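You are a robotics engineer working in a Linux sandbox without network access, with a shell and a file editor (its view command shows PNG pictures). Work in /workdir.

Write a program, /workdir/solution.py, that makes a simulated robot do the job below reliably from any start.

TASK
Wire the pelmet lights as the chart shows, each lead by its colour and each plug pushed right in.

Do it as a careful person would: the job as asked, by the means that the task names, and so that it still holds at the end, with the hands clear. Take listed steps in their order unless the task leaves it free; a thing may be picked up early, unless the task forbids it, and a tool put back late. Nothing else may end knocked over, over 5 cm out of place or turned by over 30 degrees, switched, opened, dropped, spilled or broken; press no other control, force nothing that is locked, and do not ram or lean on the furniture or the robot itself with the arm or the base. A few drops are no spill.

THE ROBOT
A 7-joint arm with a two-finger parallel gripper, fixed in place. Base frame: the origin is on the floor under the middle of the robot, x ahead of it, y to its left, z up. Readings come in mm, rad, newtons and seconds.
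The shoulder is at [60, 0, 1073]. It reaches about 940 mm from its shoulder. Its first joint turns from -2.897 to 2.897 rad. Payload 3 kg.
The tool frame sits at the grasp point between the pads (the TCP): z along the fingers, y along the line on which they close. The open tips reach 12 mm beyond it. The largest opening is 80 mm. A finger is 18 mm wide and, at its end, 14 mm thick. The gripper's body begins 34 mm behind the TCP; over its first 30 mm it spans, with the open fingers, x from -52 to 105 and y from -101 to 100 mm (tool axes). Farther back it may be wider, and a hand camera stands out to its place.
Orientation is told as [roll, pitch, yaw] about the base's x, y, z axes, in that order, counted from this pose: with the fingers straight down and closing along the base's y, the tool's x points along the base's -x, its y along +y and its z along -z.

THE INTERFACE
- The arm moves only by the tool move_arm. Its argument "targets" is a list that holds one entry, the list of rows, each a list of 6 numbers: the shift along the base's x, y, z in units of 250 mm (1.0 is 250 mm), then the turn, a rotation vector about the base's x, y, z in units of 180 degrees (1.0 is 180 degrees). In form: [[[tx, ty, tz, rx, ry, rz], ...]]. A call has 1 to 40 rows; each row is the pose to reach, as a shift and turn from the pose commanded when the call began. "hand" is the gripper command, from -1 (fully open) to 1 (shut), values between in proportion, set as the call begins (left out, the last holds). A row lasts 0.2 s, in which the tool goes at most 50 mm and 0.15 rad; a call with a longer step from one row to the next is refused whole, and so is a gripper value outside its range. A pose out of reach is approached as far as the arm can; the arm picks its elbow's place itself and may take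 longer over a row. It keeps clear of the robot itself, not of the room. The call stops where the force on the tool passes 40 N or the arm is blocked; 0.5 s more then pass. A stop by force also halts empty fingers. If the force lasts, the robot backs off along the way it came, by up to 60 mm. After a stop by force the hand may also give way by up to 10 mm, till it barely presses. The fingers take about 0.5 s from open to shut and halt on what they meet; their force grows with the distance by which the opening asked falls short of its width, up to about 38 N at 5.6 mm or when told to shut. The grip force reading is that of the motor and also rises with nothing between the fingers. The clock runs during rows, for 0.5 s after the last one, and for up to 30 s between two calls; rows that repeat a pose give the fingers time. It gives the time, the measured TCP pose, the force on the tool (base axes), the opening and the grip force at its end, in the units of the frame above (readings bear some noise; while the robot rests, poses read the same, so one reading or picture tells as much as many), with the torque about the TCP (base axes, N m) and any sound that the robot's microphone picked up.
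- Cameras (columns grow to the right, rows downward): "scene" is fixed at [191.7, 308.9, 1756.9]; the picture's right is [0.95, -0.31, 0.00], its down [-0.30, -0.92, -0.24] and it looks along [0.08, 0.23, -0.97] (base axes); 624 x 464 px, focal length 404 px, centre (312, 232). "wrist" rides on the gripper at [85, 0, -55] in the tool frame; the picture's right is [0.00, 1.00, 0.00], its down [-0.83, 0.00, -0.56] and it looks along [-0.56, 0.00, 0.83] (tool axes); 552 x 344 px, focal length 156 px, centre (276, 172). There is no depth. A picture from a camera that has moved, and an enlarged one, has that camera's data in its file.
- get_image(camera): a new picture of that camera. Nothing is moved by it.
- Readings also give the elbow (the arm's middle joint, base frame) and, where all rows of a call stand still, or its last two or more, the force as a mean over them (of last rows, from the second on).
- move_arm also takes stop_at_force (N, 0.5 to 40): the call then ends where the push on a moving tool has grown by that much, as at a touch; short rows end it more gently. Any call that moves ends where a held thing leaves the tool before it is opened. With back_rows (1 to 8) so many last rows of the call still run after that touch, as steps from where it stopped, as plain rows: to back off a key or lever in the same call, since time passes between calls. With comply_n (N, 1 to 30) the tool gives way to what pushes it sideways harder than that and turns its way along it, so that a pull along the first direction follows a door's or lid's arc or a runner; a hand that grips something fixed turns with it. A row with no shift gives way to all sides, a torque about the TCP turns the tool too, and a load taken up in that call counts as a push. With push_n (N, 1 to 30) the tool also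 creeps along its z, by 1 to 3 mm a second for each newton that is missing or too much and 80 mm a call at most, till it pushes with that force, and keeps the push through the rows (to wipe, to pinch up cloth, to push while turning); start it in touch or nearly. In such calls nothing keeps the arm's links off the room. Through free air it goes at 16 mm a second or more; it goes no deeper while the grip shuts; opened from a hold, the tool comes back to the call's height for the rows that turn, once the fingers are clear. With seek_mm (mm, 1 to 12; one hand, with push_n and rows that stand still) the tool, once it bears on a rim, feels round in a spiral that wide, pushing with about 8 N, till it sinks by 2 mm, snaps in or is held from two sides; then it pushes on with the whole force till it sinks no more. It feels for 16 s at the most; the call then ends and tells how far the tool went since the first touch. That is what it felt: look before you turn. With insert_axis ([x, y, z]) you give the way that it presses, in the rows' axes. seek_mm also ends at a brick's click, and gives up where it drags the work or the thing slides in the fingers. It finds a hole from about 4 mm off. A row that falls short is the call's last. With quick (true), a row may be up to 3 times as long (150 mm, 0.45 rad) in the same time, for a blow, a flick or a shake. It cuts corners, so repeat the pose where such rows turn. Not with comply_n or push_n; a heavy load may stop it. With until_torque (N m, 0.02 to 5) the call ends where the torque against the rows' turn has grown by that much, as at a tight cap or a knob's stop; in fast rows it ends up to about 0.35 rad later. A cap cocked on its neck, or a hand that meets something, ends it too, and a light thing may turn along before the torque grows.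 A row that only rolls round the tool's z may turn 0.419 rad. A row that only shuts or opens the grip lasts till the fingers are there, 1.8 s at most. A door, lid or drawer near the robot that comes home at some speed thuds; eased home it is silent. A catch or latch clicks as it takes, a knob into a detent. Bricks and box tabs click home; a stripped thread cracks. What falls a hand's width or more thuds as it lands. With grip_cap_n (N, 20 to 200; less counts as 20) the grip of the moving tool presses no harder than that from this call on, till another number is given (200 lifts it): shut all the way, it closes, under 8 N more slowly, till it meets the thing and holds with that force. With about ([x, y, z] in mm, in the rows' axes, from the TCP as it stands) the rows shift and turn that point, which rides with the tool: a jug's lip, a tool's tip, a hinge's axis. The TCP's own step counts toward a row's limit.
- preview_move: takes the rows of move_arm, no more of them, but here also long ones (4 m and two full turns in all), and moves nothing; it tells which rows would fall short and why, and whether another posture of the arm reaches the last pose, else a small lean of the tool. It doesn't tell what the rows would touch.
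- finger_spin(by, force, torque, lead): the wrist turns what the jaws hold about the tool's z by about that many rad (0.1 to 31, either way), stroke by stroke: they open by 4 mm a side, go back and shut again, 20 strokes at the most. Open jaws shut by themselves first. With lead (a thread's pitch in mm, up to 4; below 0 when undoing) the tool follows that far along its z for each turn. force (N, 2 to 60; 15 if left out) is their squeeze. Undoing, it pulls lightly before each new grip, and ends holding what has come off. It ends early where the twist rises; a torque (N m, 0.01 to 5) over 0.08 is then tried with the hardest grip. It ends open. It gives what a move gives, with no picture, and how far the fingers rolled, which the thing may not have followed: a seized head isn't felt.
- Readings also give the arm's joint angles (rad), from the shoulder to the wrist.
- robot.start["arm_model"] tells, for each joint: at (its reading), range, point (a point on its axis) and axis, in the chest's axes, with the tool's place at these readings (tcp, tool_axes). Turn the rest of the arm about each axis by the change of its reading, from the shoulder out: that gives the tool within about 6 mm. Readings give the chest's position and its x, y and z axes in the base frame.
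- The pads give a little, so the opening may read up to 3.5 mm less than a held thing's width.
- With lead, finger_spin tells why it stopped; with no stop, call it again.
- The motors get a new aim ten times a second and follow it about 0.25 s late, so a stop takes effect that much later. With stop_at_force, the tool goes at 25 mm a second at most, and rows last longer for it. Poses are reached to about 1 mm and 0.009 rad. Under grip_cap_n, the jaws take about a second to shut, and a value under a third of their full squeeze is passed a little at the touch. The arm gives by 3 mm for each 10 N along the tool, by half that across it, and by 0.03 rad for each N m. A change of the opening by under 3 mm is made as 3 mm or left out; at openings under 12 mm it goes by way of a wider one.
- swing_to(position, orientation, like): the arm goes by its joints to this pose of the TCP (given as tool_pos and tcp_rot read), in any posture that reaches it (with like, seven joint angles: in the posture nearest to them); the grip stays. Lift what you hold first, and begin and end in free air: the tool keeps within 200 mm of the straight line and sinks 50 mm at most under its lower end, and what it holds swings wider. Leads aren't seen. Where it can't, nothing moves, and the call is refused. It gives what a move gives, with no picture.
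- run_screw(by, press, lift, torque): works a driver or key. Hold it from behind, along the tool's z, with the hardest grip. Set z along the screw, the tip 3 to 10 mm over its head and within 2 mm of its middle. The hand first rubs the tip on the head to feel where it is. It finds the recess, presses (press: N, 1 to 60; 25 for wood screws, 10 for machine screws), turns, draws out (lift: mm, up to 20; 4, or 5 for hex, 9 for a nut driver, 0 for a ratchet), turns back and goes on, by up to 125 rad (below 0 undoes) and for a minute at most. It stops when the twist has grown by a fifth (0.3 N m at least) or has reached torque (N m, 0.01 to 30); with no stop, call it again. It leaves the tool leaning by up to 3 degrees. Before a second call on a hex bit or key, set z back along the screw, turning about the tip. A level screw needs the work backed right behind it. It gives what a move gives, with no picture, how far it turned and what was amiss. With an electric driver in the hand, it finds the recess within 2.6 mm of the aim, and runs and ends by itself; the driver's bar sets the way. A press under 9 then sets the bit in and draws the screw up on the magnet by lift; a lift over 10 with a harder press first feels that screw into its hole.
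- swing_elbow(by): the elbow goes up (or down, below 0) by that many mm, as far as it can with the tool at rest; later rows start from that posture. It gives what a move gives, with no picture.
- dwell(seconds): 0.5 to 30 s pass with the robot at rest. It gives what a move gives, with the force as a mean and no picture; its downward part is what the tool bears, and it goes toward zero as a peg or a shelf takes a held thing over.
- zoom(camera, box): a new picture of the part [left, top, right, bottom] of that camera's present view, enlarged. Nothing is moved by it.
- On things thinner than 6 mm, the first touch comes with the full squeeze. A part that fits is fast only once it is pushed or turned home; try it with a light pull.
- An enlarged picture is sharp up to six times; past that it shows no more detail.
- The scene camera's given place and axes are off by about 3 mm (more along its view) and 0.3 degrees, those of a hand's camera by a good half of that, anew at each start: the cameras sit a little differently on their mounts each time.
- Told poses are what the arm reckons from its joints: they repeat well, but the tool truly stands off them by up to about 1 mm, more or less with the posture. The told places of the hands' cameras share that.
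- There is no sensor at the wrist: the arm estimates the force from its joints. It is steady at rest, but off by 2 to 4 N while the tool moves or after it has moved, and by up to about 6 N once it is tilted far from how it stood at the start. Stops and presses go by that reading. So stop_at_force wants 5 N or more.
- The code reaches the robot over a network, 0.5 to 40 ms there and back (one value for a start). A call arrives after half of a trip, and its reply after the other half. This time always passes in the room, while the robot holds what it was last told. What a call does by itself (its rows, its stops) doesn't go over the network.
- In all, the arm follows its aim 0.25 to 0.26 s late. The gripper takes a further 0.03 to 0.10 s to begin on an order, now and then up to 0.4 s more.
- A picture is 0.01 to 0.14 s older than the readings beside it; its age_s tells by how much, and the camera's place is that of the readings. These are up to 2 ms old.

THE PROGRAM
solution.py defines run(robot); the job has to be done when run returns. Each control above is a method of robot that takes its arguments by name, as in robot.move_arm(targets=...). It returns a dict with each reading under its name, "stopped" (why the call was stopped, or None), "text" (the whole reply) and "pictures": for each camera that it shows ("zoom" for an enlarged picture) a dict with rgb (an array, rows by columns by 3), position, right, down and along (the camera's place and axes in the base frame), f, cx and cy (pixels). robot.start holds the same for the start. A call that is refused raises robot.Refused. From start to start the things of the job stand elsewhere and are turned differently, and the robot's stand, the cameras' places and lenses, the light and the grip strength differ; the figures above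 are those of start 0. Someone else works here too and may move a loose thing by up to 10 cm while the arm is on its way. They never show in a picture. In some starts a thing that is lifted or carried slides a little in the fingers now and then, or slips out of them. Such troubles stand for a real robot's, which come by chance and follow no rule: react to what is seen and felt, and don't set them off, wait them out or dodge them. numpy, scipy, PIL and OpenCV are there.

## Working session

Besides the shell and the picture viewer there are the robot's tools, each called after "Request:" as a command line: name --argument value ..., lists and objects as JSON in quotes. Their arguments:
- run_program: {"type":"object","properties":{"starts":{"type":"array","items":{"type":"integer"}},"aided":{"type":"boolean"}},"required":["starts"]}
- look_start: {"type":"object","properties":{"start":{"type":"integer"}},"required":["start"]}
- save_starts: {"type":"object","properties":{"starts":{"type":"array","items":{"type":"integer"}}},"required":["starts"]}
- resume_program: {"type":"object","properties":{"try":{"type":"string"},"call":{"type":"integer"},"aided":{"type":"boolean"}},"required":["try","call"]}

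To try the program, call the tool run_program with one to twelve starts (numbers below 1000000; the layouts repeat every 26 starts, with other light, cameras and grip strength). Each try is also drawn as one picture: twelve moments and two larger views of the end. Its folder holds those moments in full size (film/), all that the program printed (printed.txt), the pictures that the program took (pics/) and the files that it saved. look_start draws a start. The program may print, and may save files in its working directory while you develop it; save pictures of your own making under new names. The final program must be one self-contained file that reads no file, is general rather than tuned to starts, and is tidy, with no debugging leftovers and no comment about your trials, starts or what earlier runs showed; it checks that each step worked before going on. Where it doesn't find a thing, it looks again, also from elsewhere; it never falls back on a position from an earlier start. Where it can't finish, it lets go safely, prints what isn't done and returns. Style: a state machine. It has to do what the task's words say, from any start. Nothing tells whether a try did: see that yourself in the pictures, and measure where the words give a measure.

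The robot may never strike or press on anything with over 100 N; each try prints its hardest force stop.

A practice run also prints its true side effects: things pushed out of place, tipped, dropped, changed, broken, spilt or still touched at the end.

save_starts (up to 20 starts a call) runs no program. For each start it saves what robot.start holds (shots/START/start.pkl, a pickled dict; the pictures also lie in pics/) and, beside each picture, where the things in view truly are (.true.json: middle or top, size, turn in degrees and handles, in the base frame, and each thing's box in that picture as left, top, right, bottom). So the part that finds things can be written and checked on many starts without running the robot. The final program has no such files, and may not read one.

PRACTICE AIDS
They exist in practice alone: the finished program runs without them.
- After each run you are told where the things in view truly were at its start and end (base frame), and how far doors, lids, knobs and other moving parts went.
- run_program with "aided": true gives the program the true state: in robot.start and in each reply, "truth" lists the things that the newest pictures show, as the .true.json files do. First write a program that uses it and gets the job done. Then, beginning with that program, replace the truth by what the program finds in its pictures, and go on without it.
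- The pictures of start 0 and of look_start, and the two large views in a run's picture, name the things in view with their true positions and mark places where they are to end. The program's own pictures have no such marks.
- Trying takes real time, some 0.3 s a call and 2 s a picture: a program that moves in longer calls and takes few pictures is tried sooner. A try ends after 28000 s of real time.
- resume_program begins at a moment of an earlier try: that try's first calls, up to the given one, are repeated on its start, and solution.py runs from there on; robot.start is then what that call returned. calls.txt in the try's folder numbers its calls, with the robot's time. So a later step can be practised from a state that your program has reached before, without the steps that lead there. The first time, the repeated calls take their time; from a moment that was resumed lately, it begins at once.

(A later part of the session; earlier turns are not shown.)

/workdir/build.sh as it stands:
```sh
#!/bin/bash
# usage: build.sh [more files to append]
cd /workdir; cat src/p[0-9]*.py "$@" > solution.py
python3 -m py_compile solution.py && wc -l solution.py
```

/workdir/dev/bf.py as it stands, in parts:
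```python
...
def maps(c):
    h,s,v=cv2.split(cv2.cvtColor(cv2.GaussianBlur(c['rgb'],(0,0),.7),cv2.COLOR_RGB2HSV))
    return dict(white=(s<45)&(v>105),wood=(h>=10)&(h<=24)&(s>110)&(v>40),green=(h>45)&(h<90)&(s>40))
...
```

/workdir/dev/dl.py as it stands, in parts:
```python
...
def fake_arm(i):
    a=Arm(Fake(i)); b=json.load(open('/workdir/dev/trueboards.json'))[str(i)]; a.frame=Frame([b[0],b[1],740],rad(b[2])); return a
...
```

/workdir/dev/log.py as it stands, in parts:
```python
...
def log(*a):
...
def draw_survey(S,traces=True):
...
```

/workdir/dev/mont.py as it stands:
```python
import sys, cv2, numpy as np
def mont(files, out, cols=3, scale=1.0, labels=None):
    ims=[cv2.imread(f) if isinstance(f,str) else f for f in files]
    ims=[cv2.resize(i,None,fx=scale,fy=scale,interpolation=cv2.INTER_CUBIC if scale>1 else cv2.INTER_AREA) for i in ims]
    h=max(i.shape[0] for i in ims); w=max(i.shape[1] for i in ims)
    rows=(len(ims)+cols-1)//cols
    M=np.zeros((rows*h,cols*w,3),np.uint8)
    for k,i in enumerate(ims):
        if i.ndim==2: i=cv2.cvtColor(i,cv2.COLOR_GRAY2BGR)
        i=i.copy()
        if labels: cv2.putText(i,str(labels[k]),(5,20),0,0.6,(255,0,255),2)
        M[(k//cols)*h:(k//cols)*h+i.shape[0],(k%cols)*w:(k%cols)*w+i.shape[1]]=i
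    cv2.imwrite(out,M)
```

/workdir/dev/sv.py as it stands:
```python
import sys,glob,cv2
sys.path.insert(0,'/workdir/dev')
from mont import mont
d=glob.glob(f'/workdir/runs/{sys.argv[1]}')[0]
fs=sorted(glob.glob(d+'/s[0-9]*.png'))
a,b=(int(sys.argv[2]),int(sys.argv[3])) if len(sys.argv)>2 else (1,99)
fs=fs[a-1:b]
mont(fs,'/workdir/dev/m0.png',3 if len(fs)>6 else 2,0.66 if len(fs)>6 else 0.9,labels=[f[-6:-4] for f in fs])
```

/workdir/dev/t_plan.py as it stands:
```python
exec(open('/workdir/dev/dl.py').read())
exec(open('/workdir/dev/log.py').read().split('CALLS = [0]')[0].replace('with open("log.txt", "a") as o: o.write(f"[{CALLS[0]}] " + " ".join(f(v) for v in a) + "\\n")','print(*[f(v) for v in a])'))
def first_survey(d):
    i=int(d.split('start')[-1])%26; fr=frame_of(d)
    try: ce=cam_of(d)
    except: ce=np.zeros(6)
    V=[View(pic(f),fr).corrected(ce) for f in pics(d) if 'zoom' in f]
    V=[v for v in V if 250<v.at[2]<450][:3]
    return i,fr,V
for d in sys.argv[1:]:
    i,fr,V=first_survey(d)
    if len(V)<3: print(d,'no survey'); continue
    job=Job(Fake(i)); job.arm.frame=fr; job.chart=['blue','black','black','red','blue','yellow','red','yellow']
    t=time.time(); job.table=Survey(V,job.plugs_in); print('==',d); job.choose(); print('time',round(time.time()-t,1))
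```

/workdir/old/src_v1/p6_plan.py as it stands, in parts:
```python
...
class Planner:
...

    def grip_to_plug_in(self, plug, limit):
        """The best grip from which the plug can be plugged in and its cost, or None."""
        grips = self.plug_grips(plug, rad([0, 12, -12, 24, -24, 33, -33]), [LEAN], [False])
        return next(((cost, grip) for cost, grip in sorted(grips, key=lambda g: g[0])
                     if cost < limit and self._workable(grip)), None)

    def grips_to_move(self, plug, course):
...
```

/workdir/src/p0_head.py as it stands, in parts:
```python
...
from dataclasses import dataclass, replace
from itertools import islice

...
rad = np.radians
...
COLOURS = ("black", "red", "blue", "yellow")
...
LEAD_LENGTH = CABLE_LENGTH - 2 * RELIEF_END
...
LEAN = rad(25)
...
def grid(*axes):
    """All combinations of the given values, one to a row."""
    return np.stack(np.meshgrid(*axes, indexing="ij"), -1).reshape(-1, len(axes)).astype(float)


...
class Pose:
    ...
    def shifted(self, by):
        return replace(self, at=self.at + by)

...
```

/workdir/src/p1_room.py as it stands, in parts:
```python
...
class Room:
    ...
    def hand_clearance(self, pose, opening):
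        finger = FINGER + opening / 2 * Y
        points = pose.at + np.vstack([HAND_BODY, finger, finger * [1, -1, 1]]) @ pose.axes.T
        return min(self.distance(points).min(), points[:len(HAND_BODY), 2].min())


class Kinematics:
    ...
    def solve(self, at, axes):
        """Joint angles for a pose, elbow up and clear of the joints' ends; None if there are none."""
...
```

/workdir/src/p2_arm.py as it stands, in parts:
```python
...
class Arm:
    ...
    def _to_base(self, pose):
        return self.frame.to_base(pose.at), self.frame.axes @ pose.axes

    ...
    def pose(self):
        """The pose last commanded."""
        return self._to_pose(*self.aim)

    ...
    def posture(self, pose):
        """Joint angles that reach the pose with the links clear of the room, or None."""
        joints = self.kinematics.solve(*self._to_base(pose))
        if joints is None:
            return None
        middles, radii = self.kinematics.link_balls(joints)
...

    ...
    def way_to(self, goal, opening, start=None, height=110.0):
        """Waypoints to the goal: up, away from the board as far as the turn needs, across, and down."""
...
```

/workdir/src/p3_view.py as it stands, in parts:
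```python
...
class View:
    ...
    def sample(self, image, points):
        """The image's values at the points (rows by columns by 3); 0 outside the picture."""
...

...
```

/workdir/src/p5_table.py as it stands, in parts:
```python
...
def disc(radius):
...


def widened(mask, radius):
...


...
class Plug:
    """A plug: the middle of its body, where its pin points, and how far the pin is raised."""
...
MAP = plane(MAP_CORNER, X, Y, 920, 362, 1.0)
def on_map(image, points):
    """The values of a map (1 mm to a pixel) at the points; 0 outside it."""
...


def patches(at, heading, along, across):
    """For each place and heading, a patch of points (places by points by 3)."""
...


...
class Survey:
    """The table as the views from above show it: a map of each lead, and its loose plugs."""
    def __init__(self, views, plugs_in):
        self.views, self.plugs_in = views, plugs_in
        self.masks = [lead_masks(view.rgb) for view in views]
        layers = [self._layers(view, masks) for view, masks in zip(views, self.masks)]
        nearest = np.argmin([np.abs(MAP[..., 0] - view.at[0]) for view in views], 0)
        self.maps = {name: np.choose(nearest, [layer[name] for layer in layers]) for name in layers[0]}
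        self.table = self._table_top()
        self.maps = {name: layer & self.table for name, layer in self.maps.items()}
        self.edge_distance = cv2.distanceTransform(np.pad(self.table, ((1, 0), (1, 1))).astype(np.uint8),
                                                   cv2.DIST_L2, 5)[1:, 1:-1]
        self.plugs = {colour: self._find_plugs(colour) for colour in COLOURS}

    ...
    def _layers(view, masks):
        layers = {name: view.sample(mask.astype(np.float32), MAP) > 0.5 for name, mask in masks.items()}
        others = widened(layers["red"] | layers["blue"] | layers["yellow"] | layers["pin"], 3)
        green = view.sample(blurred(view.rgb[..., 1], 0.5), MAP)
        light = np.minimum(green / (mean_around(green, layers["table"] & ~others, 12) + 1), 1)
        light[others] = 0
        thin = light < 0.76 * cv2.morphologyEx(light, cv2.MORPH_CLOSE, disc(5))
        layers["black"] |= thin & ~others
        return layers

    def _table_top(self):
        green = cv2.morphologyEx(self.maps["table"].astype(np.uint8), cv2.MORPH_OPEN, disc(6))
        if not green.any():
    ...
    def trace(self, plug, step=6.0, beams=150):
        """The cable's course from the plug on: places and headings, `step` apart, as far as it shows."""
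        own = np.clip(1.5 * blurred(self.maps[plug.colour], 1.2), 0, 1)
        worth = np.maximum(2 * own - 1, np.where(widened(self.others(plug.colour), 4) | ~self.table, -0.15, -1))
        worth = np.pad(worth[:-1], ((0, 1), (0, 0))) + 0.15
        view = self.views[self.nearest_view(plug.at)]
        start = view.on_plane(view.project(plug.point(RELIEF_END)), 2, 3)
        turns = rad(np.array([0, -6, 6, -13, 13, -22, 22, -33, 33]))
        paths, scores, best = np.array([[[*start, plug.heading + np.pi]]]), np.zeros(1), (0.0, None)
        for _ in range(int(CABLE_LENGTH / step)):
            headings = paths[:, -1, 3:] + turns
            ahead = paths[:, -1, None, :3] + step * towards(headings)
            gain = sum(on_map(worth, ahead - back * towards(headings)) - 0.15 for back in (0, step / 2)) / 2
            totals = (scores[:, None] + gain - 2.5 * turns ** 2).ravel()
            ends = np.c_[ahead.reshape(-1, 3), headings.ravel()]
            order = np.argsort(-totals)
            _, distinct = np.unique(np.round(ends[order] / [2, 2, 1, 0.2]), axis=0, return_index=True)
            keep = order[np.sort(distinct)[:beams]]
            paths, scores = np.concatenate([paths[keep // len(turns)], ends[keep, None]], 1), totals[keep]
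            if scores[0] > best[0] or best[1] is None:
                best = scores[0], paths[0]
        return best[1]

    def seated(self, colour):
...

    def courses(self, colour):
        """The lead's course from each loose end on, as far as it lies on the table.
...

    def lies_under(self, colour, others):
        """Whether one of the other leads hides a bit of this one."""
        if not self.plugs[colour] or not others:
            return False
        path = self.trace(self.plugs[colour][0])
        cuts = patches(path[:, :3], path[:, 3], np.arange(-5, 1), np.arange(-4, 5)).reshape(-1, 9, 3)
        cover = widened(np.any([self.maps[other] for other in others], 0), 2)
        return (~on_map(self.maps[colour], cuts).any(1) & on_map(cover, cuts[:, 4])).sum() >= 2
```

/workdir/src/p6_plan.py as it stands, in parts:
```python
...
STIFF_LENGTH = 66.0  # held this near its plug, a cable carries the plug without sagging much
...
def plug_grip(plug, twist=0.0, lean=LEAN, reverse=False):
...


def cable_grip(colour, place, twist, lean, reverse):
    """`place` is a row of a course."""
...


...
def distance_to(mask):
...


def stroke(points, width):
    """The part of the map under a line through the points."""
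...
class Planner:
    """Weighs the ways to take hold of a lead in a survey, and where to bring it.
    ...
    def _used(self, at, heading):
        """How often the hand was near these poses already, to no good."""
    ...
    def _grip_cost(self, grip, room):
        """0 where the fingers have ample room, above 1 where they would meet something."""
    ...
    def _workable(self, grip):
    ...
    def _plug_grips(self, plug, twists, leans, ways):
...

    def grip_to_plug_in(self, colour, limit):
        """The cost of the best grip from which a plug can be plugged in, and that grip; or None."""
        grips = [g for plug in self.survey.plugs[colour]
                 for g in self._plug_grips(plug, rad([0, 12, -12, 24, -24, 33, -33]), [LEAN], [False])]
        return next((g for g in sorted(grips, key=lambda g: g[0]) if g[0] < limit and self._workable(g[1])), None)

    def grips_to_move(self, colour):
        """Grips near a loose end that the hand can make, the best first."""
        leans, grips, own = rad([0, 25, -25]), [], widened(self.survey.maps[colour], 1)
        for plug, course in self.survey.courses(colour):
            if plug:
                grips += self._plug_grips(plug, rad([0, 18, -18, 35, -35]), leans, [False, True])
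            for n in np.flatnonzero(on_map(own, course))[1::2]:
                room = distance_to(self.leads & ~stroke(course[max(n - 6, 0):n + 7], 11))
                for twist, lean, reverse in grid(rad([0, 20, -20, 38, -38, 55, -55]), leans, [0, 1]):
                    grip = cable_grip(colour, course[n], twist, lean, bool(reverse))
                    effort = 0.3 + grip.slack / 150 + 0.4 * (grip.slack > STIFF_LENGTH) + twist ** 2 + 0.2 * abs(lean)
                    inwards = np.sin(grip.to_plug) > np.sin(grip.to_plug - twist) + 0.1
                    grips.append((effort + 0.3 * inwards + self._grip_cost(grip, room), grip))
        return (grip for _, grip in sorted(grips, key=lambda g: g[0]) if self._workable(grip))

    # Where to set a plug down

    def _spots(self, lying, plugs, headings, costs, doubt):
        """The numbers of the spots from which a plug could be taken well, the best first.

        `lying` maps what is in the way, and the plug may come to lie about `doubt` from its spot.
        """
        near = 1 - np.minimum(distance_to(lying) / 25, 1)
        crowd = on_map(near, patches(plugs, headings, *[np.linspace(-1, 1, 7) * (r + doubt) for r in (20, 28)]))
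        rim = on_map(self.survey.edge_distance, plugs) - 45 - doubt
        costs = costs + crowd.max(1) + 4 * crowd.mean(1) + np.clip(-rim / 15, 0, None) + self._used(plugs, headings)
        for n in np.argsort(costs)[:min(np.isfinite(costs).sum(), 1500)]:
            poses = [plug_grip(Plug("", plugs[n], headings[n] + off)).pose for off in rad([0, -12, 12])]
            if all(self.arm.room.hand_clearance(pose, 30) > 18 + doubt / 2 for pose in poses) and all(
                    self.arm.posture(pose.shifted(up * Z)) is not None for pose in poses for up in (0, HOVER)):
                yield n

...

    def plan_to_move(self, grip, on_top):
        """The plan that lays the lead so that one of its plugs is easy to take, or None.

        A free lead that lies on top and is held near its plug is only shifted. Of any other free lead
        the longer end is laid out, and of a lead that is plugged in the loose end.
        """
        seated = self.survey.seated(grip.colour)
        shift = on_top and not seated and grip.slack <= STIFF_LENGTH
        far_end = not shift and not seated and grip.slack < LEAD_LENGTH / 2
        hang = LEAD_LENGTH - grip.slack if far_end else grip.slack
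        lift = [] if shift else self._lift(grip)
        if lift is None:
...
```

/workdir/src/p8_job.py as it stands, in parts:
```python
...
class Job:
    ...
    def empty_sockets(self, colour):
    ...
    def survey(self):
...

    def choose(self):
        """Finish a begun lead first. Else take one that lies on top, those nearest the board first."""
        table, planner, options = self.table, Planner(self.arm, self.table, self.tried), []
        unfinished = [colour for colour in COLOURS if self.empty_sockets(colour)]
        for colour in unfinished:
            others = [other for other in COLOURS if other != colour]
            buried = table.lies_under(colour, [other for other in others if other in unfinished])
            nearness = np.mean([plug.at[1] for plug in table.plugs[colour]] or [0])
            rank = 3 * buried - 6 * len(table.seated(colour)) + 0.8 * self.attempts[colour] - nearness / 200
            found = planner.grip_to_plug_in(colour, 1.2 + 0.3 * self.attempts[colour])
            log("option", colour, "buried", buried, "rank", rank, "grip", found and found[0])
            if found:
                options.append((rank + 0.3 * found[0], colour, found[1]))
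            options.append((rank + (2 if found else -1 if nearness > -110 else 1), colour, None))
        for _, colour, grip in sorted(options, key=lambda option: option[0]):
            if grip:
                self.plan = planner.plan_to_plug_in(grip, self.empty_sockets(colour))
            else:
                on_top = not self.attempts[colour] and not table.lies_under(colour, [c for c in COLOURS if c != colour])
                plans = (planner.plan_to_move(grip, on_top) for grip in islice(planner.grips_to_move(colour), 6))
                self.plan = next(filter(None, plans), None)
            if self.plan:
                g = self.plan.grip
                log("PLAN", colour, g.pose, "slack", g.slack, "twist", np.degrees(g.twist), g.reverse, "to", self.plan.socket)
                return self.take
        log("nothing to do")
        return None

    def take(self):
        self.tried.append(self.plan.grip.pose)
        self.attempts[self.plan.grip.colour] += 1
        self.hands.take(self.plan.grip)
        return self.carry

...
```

View /workdir/dev/m0.png

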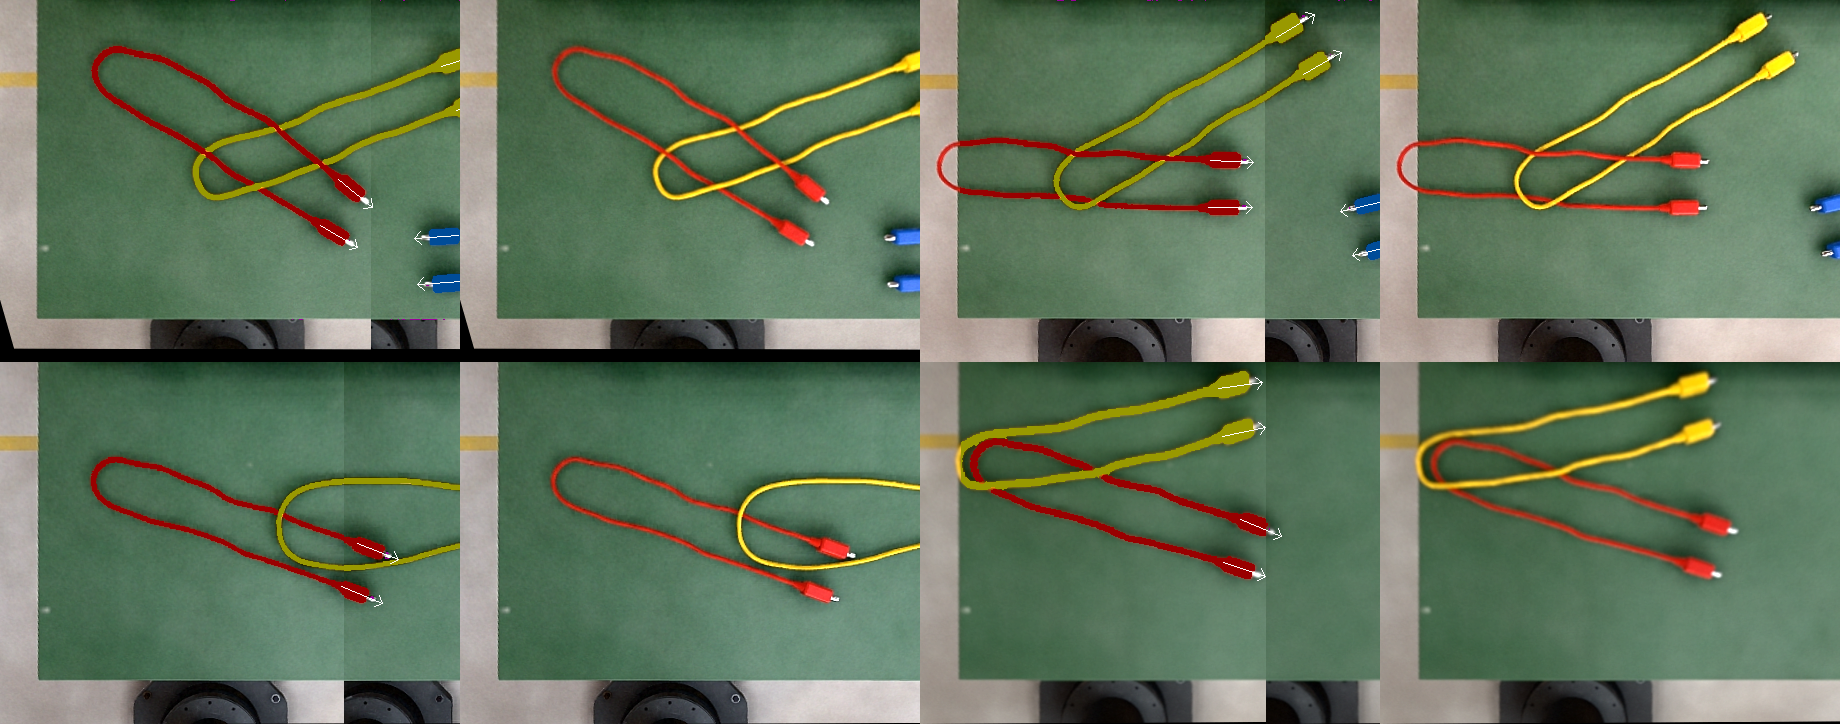

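```bash
cd /workdir && cat > dev/ed.py <<'E'
def sub(f,a,b,cnt=1):
    f='/workdir/src/'+f if not f.startswith('/') else f
    s=open(f).read(); assert a in s,(f,a); open(f,'w').write(s.replace(a,b,cnt))
def between(f,a,b,new):
    f='/workdir/src/'+f
    s=open(f).read(); i=s.index(a); j=s.index(b,i) if b else len(s); open(f,'w').write(s[:i]+new+s[j:])
E
python3 - <<'E'
exec(open('/workdir/dev/ed.py').read())
between('p5_table.py','    def lies_under(',None,'''    def length_under(self, plug, others):
        """How much of the lead has to slide out from under the other leads if this plug is lifted."""
        path = self.trace(plug)
        cuts = patches(path[:, :3], path[:, 3], np.arange(-5, 1), np.arange(-4, 5)).reshape(-1, 9, 3)
        hidden = ~on_map(self.maps[plug.colour], cuts).any(1)
        covered = [np.flatnonzero(hidden & on_map(self.maps[other], cuts[:, 3:6]).all(1)) for other in others]
        return max([LEAD_LENGTH - along[0] for along in covered if len(along)], default=0.0)
''')
sub('p5_table.py','''        self.plugs = {colour: self._find''','''        self.traces = {}
        self.plugs = {colour: self._find''')
sub('p5_table.py','''        """The cable's course from the plug on: places and headings, `step` apart, as far as it shows."""
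''','''        """The cable's course from the plug on: places and headings, `step` apart, as far as it shows."""
        if plug in self.traces:
            return self.traces[plug]
''')
sub('p5_table.py','''        return best[1]
''','''        return self.traces.setdefault(plug, best[1])
''')
sub('p6_plan.py','''            if all(self.arm.room.hand_clearance(pose, 30) > 18 + doubt / 2 for pose in poses) and all(''',
'''            if all(self.arm.room.hand_clearance(pose.shifted(doubt / 2 * Y), 30) > 15 for pose in poses) and all(''')
sub('p6_plan.py','''+ np.clip(-rim / 15, 0, None) + self._used(plugs, headings)
''','''+ np.clip(-rim / 15, 0, None) + self._used(plugs, headings)
        costs += np.clip(-np.sin(headings) - 0.3, 0, None)
''')
between('p6_plan.py','    def grip_to_plug_in(','    def grips_to_move','''    def grip_to_plug_in(self, plug, limit):
        """The cost of the best grip from which the plug can be plugged in, and that grip; or None."""
        grips = self._plug_grips(plug, rad([0, 12, -12, 24, -24, 33, -33]), [LEAN], [False])
        return next((g for g in sorted(grips, key=lambda g: g[0]) if g[0] < limit and self._workable(g[1])), None)

''')
between('p6_plan.py','    def grips_to_move(','    # Where to set','''    def grips_to_move(self, colour, plug, course):
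        """Grips near a loose end that the hand can make, the best first."""
        leans = rad([0, 25, -25])
        grips = self._plug_grips(plug, rad([0, 18, -18, 35, -35]), leans, [False, True]) if plug else []
        for n in np.flatnonzero(on_map(widened(self.survey.maps[colour], 1), course))[1::2]:
            room = distance_to(self.leads & ~stroke(course[max(n - 6, 0):n + 7], 11))
            for twist, lean, reverse in grid(rad([0, 20, -20, 38, -38, 55, -55]), leans, [0, 1]):
                grip = cable_grip(colour, course[n], twist, lean, bool(reverse))
                effort = 0.3 + grip.slack / 150 + 0.4 * (grip.slack > STIFF_LENGTH) + twist ** 2 + 0.2 * abs(lean)
                inwards = np.sin(grip.to_plug) > np.sin(grip.to_plug - twist) + 0.1
                grips.append((effort + 0.3 * inwards + self._grip_cost(grip, room), grip))
        return ((cost, grip) for cost, grip in sorted(grips, key=lambda g: g[0]) if self._workable(grip))

''')
between('p8_job.py','    def choose(self)','    def take(self)','''    def choose(self):
        """Finish a begun lead first. Else take one that lies on top, those nearest the board first."""
        table, planner, options = self.table, Planner(self.arm, self.table, self.tried), []
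        unfinished = [colour for colour in COLOURS if self.empty_sockets(colour)]
        for colour in unfinished:
            others, ends = [other for other in COLOURS if other != colour], []
            for plug, course in table.courses(colour):
                under = table.length_under(plug, set(others) & set(unfinished)) if plug else 0.0
                rank = under / 150 - 8 * len(table.seated(colour)) + 0.8 * self.attempts[colour]
                found = plug and planner.grip_to_plug_in(plug, 1.2 + 0.3 * self.attempts[colour])
                log("option", colour, plug, "under", under, "grip", found and found[0])
                ends.append((rank, plug, course, found))
            nearness = np.mean([course[0, 1] for _, _, course, _ in ends] or [0])
            urgent = nearness > -110 and not any(found for *_, found in ends)
            on_top = not self.attempts[colour] and not any(table.length_under(p, others) for p in table.plugs[colour])
            for rank, plug, course, found in ends:
                rank -= nearness / 200
                if found:
                    plan = partial(planner.plan_to_plug_in, found[1], self.empty_sockets(colour))
                    options.append((rank + 0.5 * found[0], plan))
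                plan = partial(planner.plan_to_move, colour, plug, course, on_top)
                options.append((rank + (-1 if urgent else 1.5) + course[0, 1] / 300 + (plug is None), plan))
        self.plan = next(filter(None, (plan() for _, plan in sorted(options, key=lambda option: option[0]))), None)
        if self.plan:
            g = self.plan.grip
            log("PLAN", g.colour, g.pose, "slack", g.slack, "twist", np.degrees(g.twist), g.reverse, "to", self.plan.socket)
            return self.take
        log("nothing to do")
        return None

''')
sub('p6_plan.py','''    def plan_to_move(self, grip, on_top):
        """The plan that lays the lead so that one of its plugs is easy to take, or None.

        A free''','''    def plan_to_move(self, colour, plug, course, on_top):
        """The plan that lays the lead so that one of its plugs is easy to take, or None."""
        grips = islice(self.grips_to_move(colour, plug, course), 5)
        return next(filter(None, (self._plan_to_lay(grip, on_top) for _, grip in grips)), None)

    def _plan_to_lay(self, grip, on_top):
        """A free''')
sub('p0_head.py','from itertools','from functools import partial\nfrom itertools')
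E
./build.sh dev/log.py; python3 dev/t_plan.py runs/010_start{14,19,20,23,9} runs/012_start0 runs/012_start24  2>&1 | cut -c1-160
```

```text
1439 solution.py
== runs/010_start14
option black black(127.1,-80.5,7.0 h-163 p0.0) under 485.00 grip None
option black black(115.6,-36.1,7.0 h-158 p0.0) under 161.00 grip None
option red red(-66.5,-238.0,7.0 h4 p0.0) under 0.00 grip None
option red red(-69.6,-192.5,7.0 h4 p0.0) under 0.00 grip None
option blue blue(21.7,-216.2,7.0 h-150 p0.0) under 0.00 grip 0.00
option blue blue(0.2,-176.7,7.0 h-153 p0.0) under 0.00 grip 0.00
option yellow yellow(-137.0,-57.2,7.0 h-8 p0.0) under 0.00 grip None
option yellow yellow(-133.0,-11.2,7.0 h-5 p0.0) under 0.00 grip None
spot [340.0, -210.0, 7.0] 0.00 hang 453.00 shift False
PLAN yellow (-275.9,-92.6,16.3 h34 l25 r0) slack 150.00 twist 0.00 False to None
time 14.1
== runs/010_start19
option black black(61.3,-47.2,7.0 h144 p0.0) under 528.00 grip None
option black black(95.2,-23.4,7.0 h154 p0.0) under 478.00 grip None
option red red(-94.2,-229.0,7.0 h7 p0.0) under 0.00 grip 0.58
option red red(-103.6,-183.9,7.0 h15 p0.0) under 0.00 grip 0.21
option blue blue(38.1,-144.8,7.0 h180 p0.0) under 0.00 grip 0.20
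option blue blue(52.2,-107.2,7.0 h176 p0.0) under 0.00 grip None
option yellow yellow(-64.0,-73.7,7.0 h-9 p0.0) under 0.00 grip None
option yellow yellow(-51.7,-30.4,7.0 h-15 p0.0) under 0.00 grip None
spot [-40.0, -130.0, 7.0] 15.00 hang 54.00 shift True
PLAN yellow (-116.8,-58.2,16.3 h109 l25 r0) slack 54.00 twist -55.00 True to None
time 8.2
== runs/010_start20
option black black(111.9,-25.6,7.0 h152 p0.0) under 501.00 grip None
option black black(128.5,17.2,7.0 h150 p0.0) under 218.00 grip None
option red red(-80.5,-170.1,7.0 h-21 p0.0) under 0.00 grip None
option red red(-96.3,-213.4,7.0 h-19 p0.0) under 0.00 grip None
option blue blue(27.7,-103.5,7.0 h175 p0.0) under 0.00 grip 0.58
option blue blue(33.5,-145.8,7.0 h-175 p0.0) under 0.00 grip 0.00
option yellow yellow(-107.0,-75.9,7.0 h-12 p0.0) under 0.00 grip None
option yellow yellow(-96.0,-31.6,7.0 h-15 p0.0) under 0.00 grip None
spot [-40.0, -130.0, 7.0] 45.00 hang 0.00 shift True
PLAN yellow (-103.6,-79.6,16.5 h133 l25 r0) slack 0.00 twist -35.00 True to None
time 16.5
== runs/010_start23
option black black(116.4,20.9,7.0 h142 p0.0) under 0.00 grip None
option black black(89.1,-19.2,7.0 h138 p0.0) under 0.00 grip None
option red red(-70.6,-227.8,7.0 h-5 p0.0) under 0.00 grip 0.58
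option red red(-69.3,-182.4,7.0 h-3 p0.0) under 0.00 grip 0.98
option blue blue(22.8,-232.3,7.0 h-173 p0.0) under 0.00 grip 0.00
option blue blue(16.3,-187.6,7.0 h-175 p0.0) under 0.00 grip 0.00
option yellow yellow(-118.3,-26.7,7.0 h-6 p0.0) under 0.00 grip None
option yellow yellow(-123.2,-72.5,7.0 h-8 p0.0) under 0.00 grip None
spot [380.0, -150.0, 7.0] 0.00 hang 501.00 shift False
PLAN black (173.2,-76.4,16.3 h145 l25 r0) slack 102.00 twist 0.00 False to None
time 16.8
== runs/010_start9
option black black(119.8,-28.5,7.0 h165 p0.0) under 0.00 grip None
option black None under 0.00 grip None
option red red(-167.8,-196.0,7.0 h0 p0.0) under 494.00 grip None
option red red(-166.5,-149.5,7.0 h-2 p0.0) under 0.00 grip None
option blue blue(-8.5,-237.0,7.0 h-166 p0.0) under 0.00 grip 0.00
option blue blue(-20.4,-193.1,7.0 h-167 p0.0) under 0.00 grip 0.00
option yellow yellow(-75.1,-56.0,7.0 h31 p0.0) under 450.00 grip 0.58
option yellow yellow(-102.2,-18.7,7.0 h31 p0.0) under 375.00 grip None
spot [60.0, -90.0, 7.0] 135.00 hang 66.00 shift True
PLAN black (185.2,-43.9,16.3 h110 l25 r0) slack 66.00 twist -55.00 False to None
time 15.6
== runs/012_start0
option black black(76.6,-112.7,7.0 h167 p0.0) under 0.00 grip 0.00
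option black black(87.6,-65.8,7.0 h170 p0.0) under 0.00 grip None
option red red(-138.4,-220.9,7.0 h-31 p0.0) under 535.00 grip 0.58
option red red(-121.3,-177.0,7.0 h-39 p0.0) under 109.00 grip 0.58
option blue blue(-22.7,-270.9,7.0 h-175 p0.0) under 0.00 grip 0.00
option blue blue(-25.9,-224.7,7.0 h-176 p0.0) under 0.00 grip 0.00
option yellow yellow(-0.9,-94.9,7.0 h17 p0.0) under 463.00 grip 0.21
option yellow yellow(-15.2,-50.7,7.0 h17 p0.0) under 433.00 grip None
spot [360.0, -170.0, 7.0] 0.90
PLAN black (81.5,-113.8,16.5 h167 l25 r0) slack 0.00 twist 0.00 False to 1
time 13.6
== runs/012_start24
option black black(150.9,-6.4,7.0 h179 p0.0) under 0.00 grip None
option black black(148.1,-52.8,7.0 h-178 p0.0) under 0.00 grip None
option red red(-91.5,-168.8,7.0 h-21 p0.0) under 389.00 grip 0.58
option red red(-106.9,-212.6,7.0 h-20 p0.0) under 325.00 grip 1.02
option blue blue(76.8,-189.5,7.0 h176 p0.0) under 0.00 grip 0.00
option blue blue(73.5,-235.0,7.0 h177 p0.0) under 0.00 grip 0.00
option yellow yellow(-144.4,-56.4,7.0 h-15 p0.0) under 0.00 grip None
option yellow yellow(-133.5,-11.4,7.0 h-13 p0.0) under 0.00 grip None
spot [-340.0, -230.0, 7.0] 180.00 hang 489.00 shift False
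PLAN yellow (-254.8,-61.8,16.3 h59 l25 r0) slack 114.00 twist 38.00 False to None
time 14.3
```

```bash
cd /workdir && cat > dev/t_p2.py <<'E'
import sys; args=sys.argv[1:]; sys.argv=sys.argv[:1]
exec(open('/workdir/dev/t_plan.py').read())
np.set_printoptions(precision=2,suppress=True,linewidth=200)
for i,at in ((14,(-66,-238)),(20,(-80,-170)),(0,(-120,-200)),(25,(-90,-250))):
    arm=fake_arm(i); print(i,at)
    for h in (-40,-20,0,20,40):
        p=plug_grip(Plug('red',np.array([*at,7.]),rad(h))).pose
        q=arm.kinematics.solve(*arm._to_base(p)); q2=arm.kinematics.solve(*arm._to_base(p.shifted(70*Z)))
        print('  ',h,q,q2 is not None,arm.posture(p) is not None,arm.way_to(p,24) is not None)
ims=[]
for d in ('runs/010_start19','runs/010_start14','runs/010_start20','runs/010_start7'):
    i,fr,V=first_survey(d); S=Survey(V,{}); o=draw_survey(S,False); ims.append(o[:,460:]); 
    v=V[np.argmax([v.at[0] for v in V])]
    base=np.clip(v.sample(v.rgb,MAP)*1.5,0,255).astype(np.uint8)[::-1,460:,::-1]; ims.append(base)
mont([i[:260] for i in ims],'dev/m0.png',4,1.0)
E
python3 dev/t_p2.py
```

```text
14 (-66, -238)
   -40 [ 1.08  0.54 -0.04  2.21 -0.32  0.78 -3.48] True True True
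   -20 None False False False
   0 [ 1.86  0.65 -0.7   2.39  0.02  0.43  2.  ] False True False
   20 [ 1.78  0.59 -0.67  2.47 -0.38  0.23  2.  ] False True False
   40 [ 1.79  0.61 -0.75  2.51 -0.75  0.01  2.  ] False True False
20 (-80, -170)
   -40 None False False False
   -20 [ 2.    0.7  -0.56  2.17 -0.14  0.5   2.  ] False True False
   0 [ 1.86  0.63 -0.47  2.25 -0.55  0.32  2.  ] False True False
   20 [ 1.81  0.62 -0.49  2.29 -0.91  0.14  1.97] True True True
   40 [ 1.97  0.69 -0.59  2.42 -0.2  -0.18  1.05] True True True
0 (-120, -200)
   -40 [ 2.22  0.71 -0.76  2.34  0.24  0.54  2.  ] False True False
   -20 [ 2.11  0.61 -0.68  2.44 -0.16  0.33  2.  ] False True False
   0 [ 2.06  0.59 -0.7   2.5  -0.54  0.13  2.  ] False True False
   20 [ 2.15  0.67 -0.83  2.55 -0.72 -0.13  1.86] False True False
   40 [ 1.92  0.61 -0.5   2.65  0.11 -0.36  0.73] True True True
25 (-90, -250)
   -40 [ 2.22  0.54 -0.84  2.78  0.11  0.21  2.  ] False True False
   -20 None False False False
   0 None False False False
   20 None False False False
   40 None False False False
```

View /workdir/dev/m0.png

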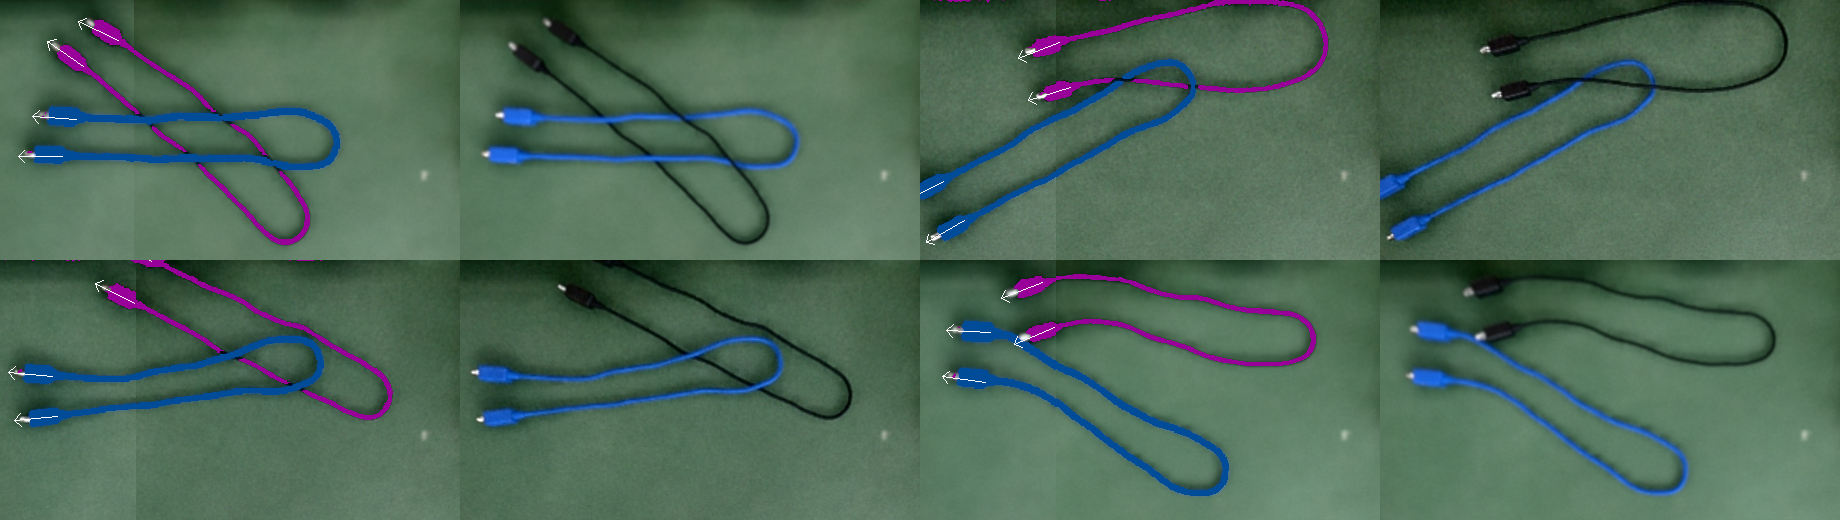

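```bash
cd /workdir && python3 - <<'E'
exec(open('/workdir/dev/ed.py').read())
between('p5_table.py','    def length_under(',None,'''    def length_under(self, plug, others):
        """How much of the lead has to slide out from under the other leads if this plug is lifted.

        A coloured cable pales where another crosses over it; the black one lies under where the other doesn't.
        """
        path = self.trace(plug)
        cuts = patches(path[:, :3], path[:, 3], np.arange(-5, 1), np.arange(-4, 5)).reshape(-1, 9, 3)
        hidden = ~on_map(self.maps[plug.colour] & (self.maps["vivid"] | (plug.colour == "black")), cuts).any(1)
        lengths = [0.0]
        for other in others:
            if plug.colour == "black":
                covered = on_map(self.maps[other] & self.maps["vivid"], cuts[:, 3:6]).all(1)
            else:
                covered = on_map(widened(self.maps[other], 8 if other == "black" else 1), cuts[:, 4])
            lengths += list(LEAD_LENGTH - np.flatnonzero(hidden & covered))
        return max(lengths)
''')
sub('p5_table.py','''        layers["black"] |= thin & ~others
''','''        layers["black"] |= thin & ~others
        chroma = np.ptp(view.sample(view.rgb.astype(np.float32), MAP), axis=2)
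        layers["vivid"] = np.any([layers[colour] & (chroma > 0.72 * cv2.dilate(chroma * layers[colour], disc(7)))
                                  for colour in COLOURS[1:]], 0)
''')
E
cat > dev/t_p2.py <<'E'
import sys; args=sys.argv[1:]; sys.argv=sys.argv[:1]
exec(open('/workdir/dev/t_plan.py').read())
for d in args:
    i,fr,V=first_survey(d); S=Survey(V,{})
    print(i,[(c,[int(S.length_under(p,set(COLOURS)-{c})) for p in sorted(S.plugs[c],key=lambda p:-p.at[1])]) for c in COLOURS])
E
python3 dev/t_p2.py runs/010_start{19,14,20,7,9,12} runs/012_start{0,24} runs/009_start8; ./build.sh dev/log.py
```

```text
19 [('black', [178, 527]), ('red', [0, 0]), ('blue', [466, 400]), ('yellow', [0, 0])]
14 [('black', [0, 0]), ('red', [0, 0]), ('blue', [404, 342]), ('yellow', [0, 0])]
20 [('black', [216, 499]), ('red', [0, 0]), ('blue', [0, 0]), ('yellow', [0, 0])]
7 [('black', [0, 0]), ('red', [461, 362]), ('blue', [0, 0]), ('yellow', [0, 0])]
9 [('black', [0]), ('red', [0, 495]), ('blue', [0, 0]), ('yellow', [377, 452])]
12 [('black', [0]), ('red', [530, 128]), ('blue', [0, 0]), ('yellow', [0, 0])]
0 [('black', [0, 0]), ('red', [110, 537]), ('blue', [0, 0]), ('yellow', [434, 465])]
24 [('black', [0, 0]), ('red', [392, 326]), ('blue', [0, 0]), ('yellow', [0, 0])]
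8 [('black', []), ('red', [423, 440]), ('blue', []), ('yellow', [224])]
1451 solution.py
```

Request:
run_program --starts '[18,0,13,15]' --aided true

```text
start 18: the program crashed; ended at 744 s after 244 calls; force stops 0; side effects: pl red lead a is still touched; picture: runs/015_start18/film.png
truly, at the start (base frame, mm): black lead middle [593.0, 571.0, 743.0]; black plug middle [450.0, 530.0, 747.0], turned -133.0 degrees; black plug middle [430.0, 571.0, 747.0], turned -173.0 degrees; red lead middle [93.0, 389.0, 743.0]; red plug middle [262.0, 385.0, 747.0], turned -175.0 degrees; red plug middle [236.0, 427.0, 747.0], turned -136.0 degrees; blue lead middle [533.0, 437.0, 743.0]; blue plug middle [385.0, 380.0, 747.0], turned -86.0 degrees; blue plug middle [374.0, 425.0, 747.0], turned -72.0 degrees; yellow lead middle [77.0, 479.0, 743.0]; yellow plug middle [216.0, 558.0, 747.0], turned 17.0 degrees; yellow plug middle [187.0, 593.0, 747.0], turned 128.0 degrees
truly, at the end (base frame, mm): black lead middle [197.0, 467.0, 759.0]; black plug middle [165.0, 619.0, 790.0], turned 87.0 degrees; black plug middle [256.0, 620.0, 790.0], turned 90.0 degrees; red lead middle [399.0, 472.0, 762.0]; red plug middle [302.0, 616.0, 789.0], turned -180.0 degrees; red plug middle [510.0, 620.0, 790.0], turned -50.0 degrees; blue lead middle [175.0, 515.0, 758.0]; blue plug middle [348.0, 619.0, 789.0], turned 80.0 degrees; blue plug middle [15.0, 620.0, 790.0], turned 103.0 degrees; yellow lead middle [506.0, 468.0, 746.0]; yellow plug middle [308.0, 378.0, 747.0], turned -150.0 degrees; yellow plug middle [485.0, 526.0, 752.0], turned 101.0 degrees; wiring chart middle [319.0, 805.0, 1013.0], turned 0.0 degrees
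dev cap

start 0: the program ran to its end; ended at 259 s after 96 calls; force stops 0; side effects: pl blue lead b is still touched; picture: runs/015_start0/film.png
truly, at the start (base frame, mm): black lead middle [561.0, 509.0, 743.0]; black plug middle [402.0, 521.0, 747.0], turned -76.0 degrees; black plug middle [412.0, 566.0, 747.0], turned 79.0 degrees; red lead middle [63.0, 521.0, 744.0]; red plug middle [187.0, 413.0, 747.0], turned 171.0 degrees; red plug middle [203.0, 457.0, 747.0], turned -40.0 degrees; blue lead middle [458.0, 397.0, 743.0]; blue plug middle [303.0, 363.0, 747.0], turned -95.0 degrees; blue plug middle [300.0, 409.0, 747.0], turned -80.0 degrees; yellow lead middle [169.0, 506.0, 743.0]; yellow plug middle [324.0, 538.0, 747.0], turned 108.0 degrees; yellow plug middle [310.0, 582.0, 747.0], turned 115.0 degrees
truly, at the end (base frame, mm): black lead middle [225.0, 468.0, 760.0]; black plug middle [165.0, 620.0, 790.0], turned 72.0 degrees; black plug middle [256.0, 619.0, 789.0], turned -180.0 degrees; red lead middle [63.0, 521.0, 744.0]; red plug middle [187.0, 413.0, 747.0], turned 177.0 degrees; red plug middle [203.0, 457.0, 747.0], turned -40.0 degrees; blue lead middle [199.0, 450.0, 766.0]; blue plug middle [456.0, 460.0, 747.0], turned -84.0 degrees; blue plug middle [13.0, 487.0, 829.0], turned 90.0 degrees; yellow lead middle [169.0, 506.0, 743.0]; yellow plug middle [324.0, 538.0, 747.0], turned 108.0 degrees; yellow plug middle [310.0, 582.0, 747.0], turned 115.0 degrees

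start 13: the program crashed; ended at 856 s after 260 calls; force stops 0; side effects: none; picture: runs/015_start13/film.png
truly, at the start (base frame, mm): black lead middle [595.0, 549.0, 743.0]; black plug middle [438.0, 576.0, 747.0], turned -81.0 degrees; black plug middle [452.0, 619.0, 747.0], turned 74.0 degrees; red lead middle [126.0, 441.0, 743.0]; red plug middle [269.0, 372.0, 747.0], turned -5.0 degrees; red plug middle [284.0, 415.0, 747.0], turned -164.0 degrees; blue lead middle [580.0, 360.0, 742.0]; blue plug middle [434.0, 423.0, 747.0], turned 64.0 degrees; blue plug middle [458.0, 463.0, 747.0], turned 54.0 degrees; yellow lead middle [106.0, 535.0, 743.0]; yellow plug middle [265.0, 529.0, 747.0], turned -138.0 degrees; yellow plug middle [260.0, 574.0, 747.0], turned 32.0 degrees
truly, at the end (base frame, mm): black lead middle [213.0, 474.0, 758.0]; black plug middle [165.0, 620.0, 790.0], turned -180.0 degrees; black plug middle [256.0, 619.0, 789.0], turned 96.0 degrees; red lead middle [488.0, 463.0, 761.0]; red plug middle [527.0, 591.0, 749.0], turned -110.0 degrees; red plug middle [510.0, 619.0, 790.0], turned 100.0 degrees; blue lead middle [184.0, 507.0, 761.0]; blue plug middle [348.0, 620.0, 790.0], turned 89.0 degrees; blue plug middle [15.0, 619.0, 790.0], turned 87.0 degrees; yellow lead middle [512.0, 476.0, 765.0]; yellow plug middle [635.0, 620.0, 790.0], turned -59.0 degrees; yellow plug middle [394.0, 619.0, 790.0], turned 82.0 degrees; wiring chart middle [318.0, 802.0, 1013.0], turned 0.0 degrees; heart board middle [845.0, 525.0, 824.0], turned 0.0 degrees; fir board middle [845.0, 465.0, 824.0], turned 0.0 degrees; heart board middle [845.0, 585.0, 824.0], turned 0.0 degrees
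dev cap

start 15: the program crashed; ended at 917 s after 316 calls; force stops 0; side effects: none; picture: runs/015_start15/film.png
truly, at the start (base frame, mm): black lead middle [655.0, 93.0, 743.0]; black plug middle [550.0, 213.0, 747.0], turned -120.0 degrees; black plug middle [588.0, 238.0, 747.0], turned 35.0 degrees; red lead middle [316.0, 351.0, 743.0]; red plug middle [432.0, 236.0, 747.0], turned 105.0 degrees; red plug middle [453.0, 278.0, 747.0], turned -66.0 degrees; blue lead middle [576.0, 61.0, 743.0]; blue plug middle [448.0, 156.0, 747.0], turned -144.0 degrees; blue plug middle [481.0, 189.0, 747.0], turned -130.0 degrees; yellow lead middle [304.0, 455.0, 743.0]; yellow plug middle [440.0, 388.0, 747.0], turned -33.0 degrees; yellow plug middle [467.0, 422.0, 747.0], turned 167.0 degrees; wiring chart middle [731.0, 483.0, 1013.0], turned -45.0 degrees
truly, at the end (base frame, mm): black lead middle [429.0, 309.0, 757.0]; black plug middle [484.0, 463.0, 789.0], turned 46.0 degrees; black plug middle [548.0, 399.0, 790.0], turned 69.0 degrees; red lead middle [547.0, 194.0, 760.0]; red plug middle [728.0, 219.0, 790.0], turned 135.0 degrees; red plug middle [581.0, 366.0, 790.0], turned -96.0 degrees; blue lead middle [418.0, 371.0, 761.0]; blue plug middle [614.0, 334.0, 790.0], turned 22.0 degrees; blue plug middle [378.0, 569.0, 790.0], turned 69.0 degrees; yellow lead middle [422.0, 97.0, 726.0]; yellow plug middle [455.0, 217.0, 747.0], turned -117.0 degrees; yellow plug middle [511.0, 245.0, 748.0], turned -118.0 degrees
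dev cap
```

```bash
cd /workdir; cat > dev/lg.sh <<'E'
#!/bin/bash
# usage: lg.sh run_start [from to]
grep -vE "option|FRAME|CAM|\['blue|SURVEY" /workdir/runs/$1/log.txt | sed -E 's/move_arm stopped in row [0-9]+: //; s/the force on the tool changed by as much as was asked.*tool got/felt/' | cut -c1-${4:-130} | sed -n "${2:-1},${3:-400}p"
E
chmod +x dev/lg.sh; dev/lg.sh 015_start0; python3 dev/sv.py 015_start13
```

```text
[20] spot [360.0, -170.0, 7.0] 0.90
[20] PLAN black (82.4,-111.9,16.5 h169 l25 r0) slack 0.00 twist 0.00 False to 1
[22] hover black(74.4,-112.7,7.0 h168 p0.0) 0.94 1.78
[25] shut 13.10 -0.07
[32] held black(5.0,0.0,-8.0 h0 p-1.5) 0.29 13.10
[32]    truth [2.5, 0.2, -9.8]
[34]    < stopped in row 19: the force on the tool changed by as much as was ask ['heard: snap'] [-1.5, -0.7, 2.4]
[34] pressed 22 True [0.4, 12.0, 0.9] [-0.974, -0.805, 2.436, 2.004, 1.632, 0.403, -1.356]
[36] STRAIGHTEN [-0.925, -0.709, 2.391, 2.087, 1.6, 0.396, -1.358]
[44] PLAN black (265.9,-208.9,16.5 h26 l25 r0) slack 0.00 twist 33.00 False to 2
[46] hover black(273.3,-205.6,7.0 h-7 p0.0) 0.73 1.33
[49] shut 13.10 0.13
[55] held black(5.0,0.0,-9.5 h0 p-17.5) 0.37 13.10
[55]    truth [6.5, -0.1, -9.1]
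[57] pressed 22 False [-0.4, -1.7, -0.6] [0.773, 0.73, 0.471, 2.19, 0.066, -0.267, -0.588]
[58] pressed 33 False [-0.3, -1.4, -0.1] [0.771, 0.731, 0.473, 2.19, 0.063, -0.271, -0.586]
[60] held black(5.0,0.0,-6.8 h0 p-3.0) 0.27 13.10
[60]    truth [6.3, 0.2, -9.1]
[62] pressed 22 False [-0.4, -1.8, -2.5] [0.911, 0.686, 0.344, 2.145, 0.117, -0.108, -0.557]
[63] pressed 33 False [0.2, -1.1, -1.7] [0.913, 0.684, 0.342, 2.143, 0.113, -0.108, -0.557]
[65] held black(5.0,0.0,-6.2 h0 p-1.2) 0.27 13.10
[65]    truth [6.4, 0.3, -9.0]
[67]    < stopped in row 15: the force on the tool changed by as much as was ask ['heard: snap'] [0.3, -1.5, -0.9]
[67] pressed 22 True [0.8, 7.6, 1.6] [0.99, 0.672, 0.274, 2.107, 0.12, -0.042, -0.518]
[75] spot [180.0, -155.0, 7.0] 0.85
[75] PLAN blue (-20.5,-223.6,16.5 h-174 l25 r0) slack 0.00 twist 0.00 False to 0
[77] hover blue(-27.2,-225.0,7.0 h-176 p0.0) 0.94 2.07
[80] shut 13.10 -0.27
[86]    < ['joint angles: [-1.082, -0.538, 2.88, 2.183, 1.131, 0.016, -0.836]', "out of reach, approached as far as the arm can: r
[86] TROUBLE the arm fell short
[87]    < ['joint angles: [-1.072, -0.527, 2.876, 2.197, 1.178, 0.01, -0.878]', "out of reach, approached as far as the arm can: r
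[88]    < ['joint angles: [-0.888, -0.412, 2.768, 2.34, 2.032, -0.005, -1.667]', "out of reach, approached as far as the arm can: 
[88] TROUBLE the arm fell short
[89]    < ['joint angles: [-0.852, -0.41, 2.735, 2.353, 1.995, 0.005, -1.621]', "out of reach, approached as far as the arm can: r
[89] TROUBLE the arm fell short
[90]    < ['joint angles: [-0.908, -0.344, 2.806, 2.396, 1.808, -0.051, -1.443]', "out of reach, approached as far as the arm can:
[90]    < stopped in row 6: the arm was blocked (arm near the robot's body); the [] [-0.5, 0.0, 2.5]
[90] TROUBLE stopped in row 6: the arm was blocked (arm near the robot's body); the commanded pose is now the measured one
[91]    < ['joint angles: [-0.833, -0.384, 2.726, 2.381, 1.88, -0.007, -1.503]', "out of reach, approached as far as the arm can: 
[91] TROUBLE the arm fell short
[92]    < ['joint angles: [-0.787, -0.386, 2.679, 2.389, 1.866, 0.01, -1.475]', "out of reach, approached as far as the arm can: r
[92] TROUBLE the arm fell short
[93]    < ['joint angles: [-0.766, -0.384, 2.66, 2.393, 1.866, 0.014, -1.473]', "out of reach, approached as far as the arm can: r
[93] TROUBLE the arm fell short
[94]    < ['joint angles: [-0.756, -0.393, 2.648, 2.389, 1.874, 0.019, -1.478]', "out of reach, approached as far as the arm can: 
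[94] TROUBLE the arm fell short
[95]    < ['joint angles: [-0.749, -0.394, 2.642, 2.391, 1.868, 0.021, -1.468]', "out of reach, approached as far as the arm can: 
[95] TROUBLE the arm fell short
[96]    < ['joint angles: [-0.749, -0.389, 2.641, 2.395, 1.852, 0.024, -1.463]', "out of reach, approached as far as the arm can: 
[96] TROUBLE the arm fell short
```

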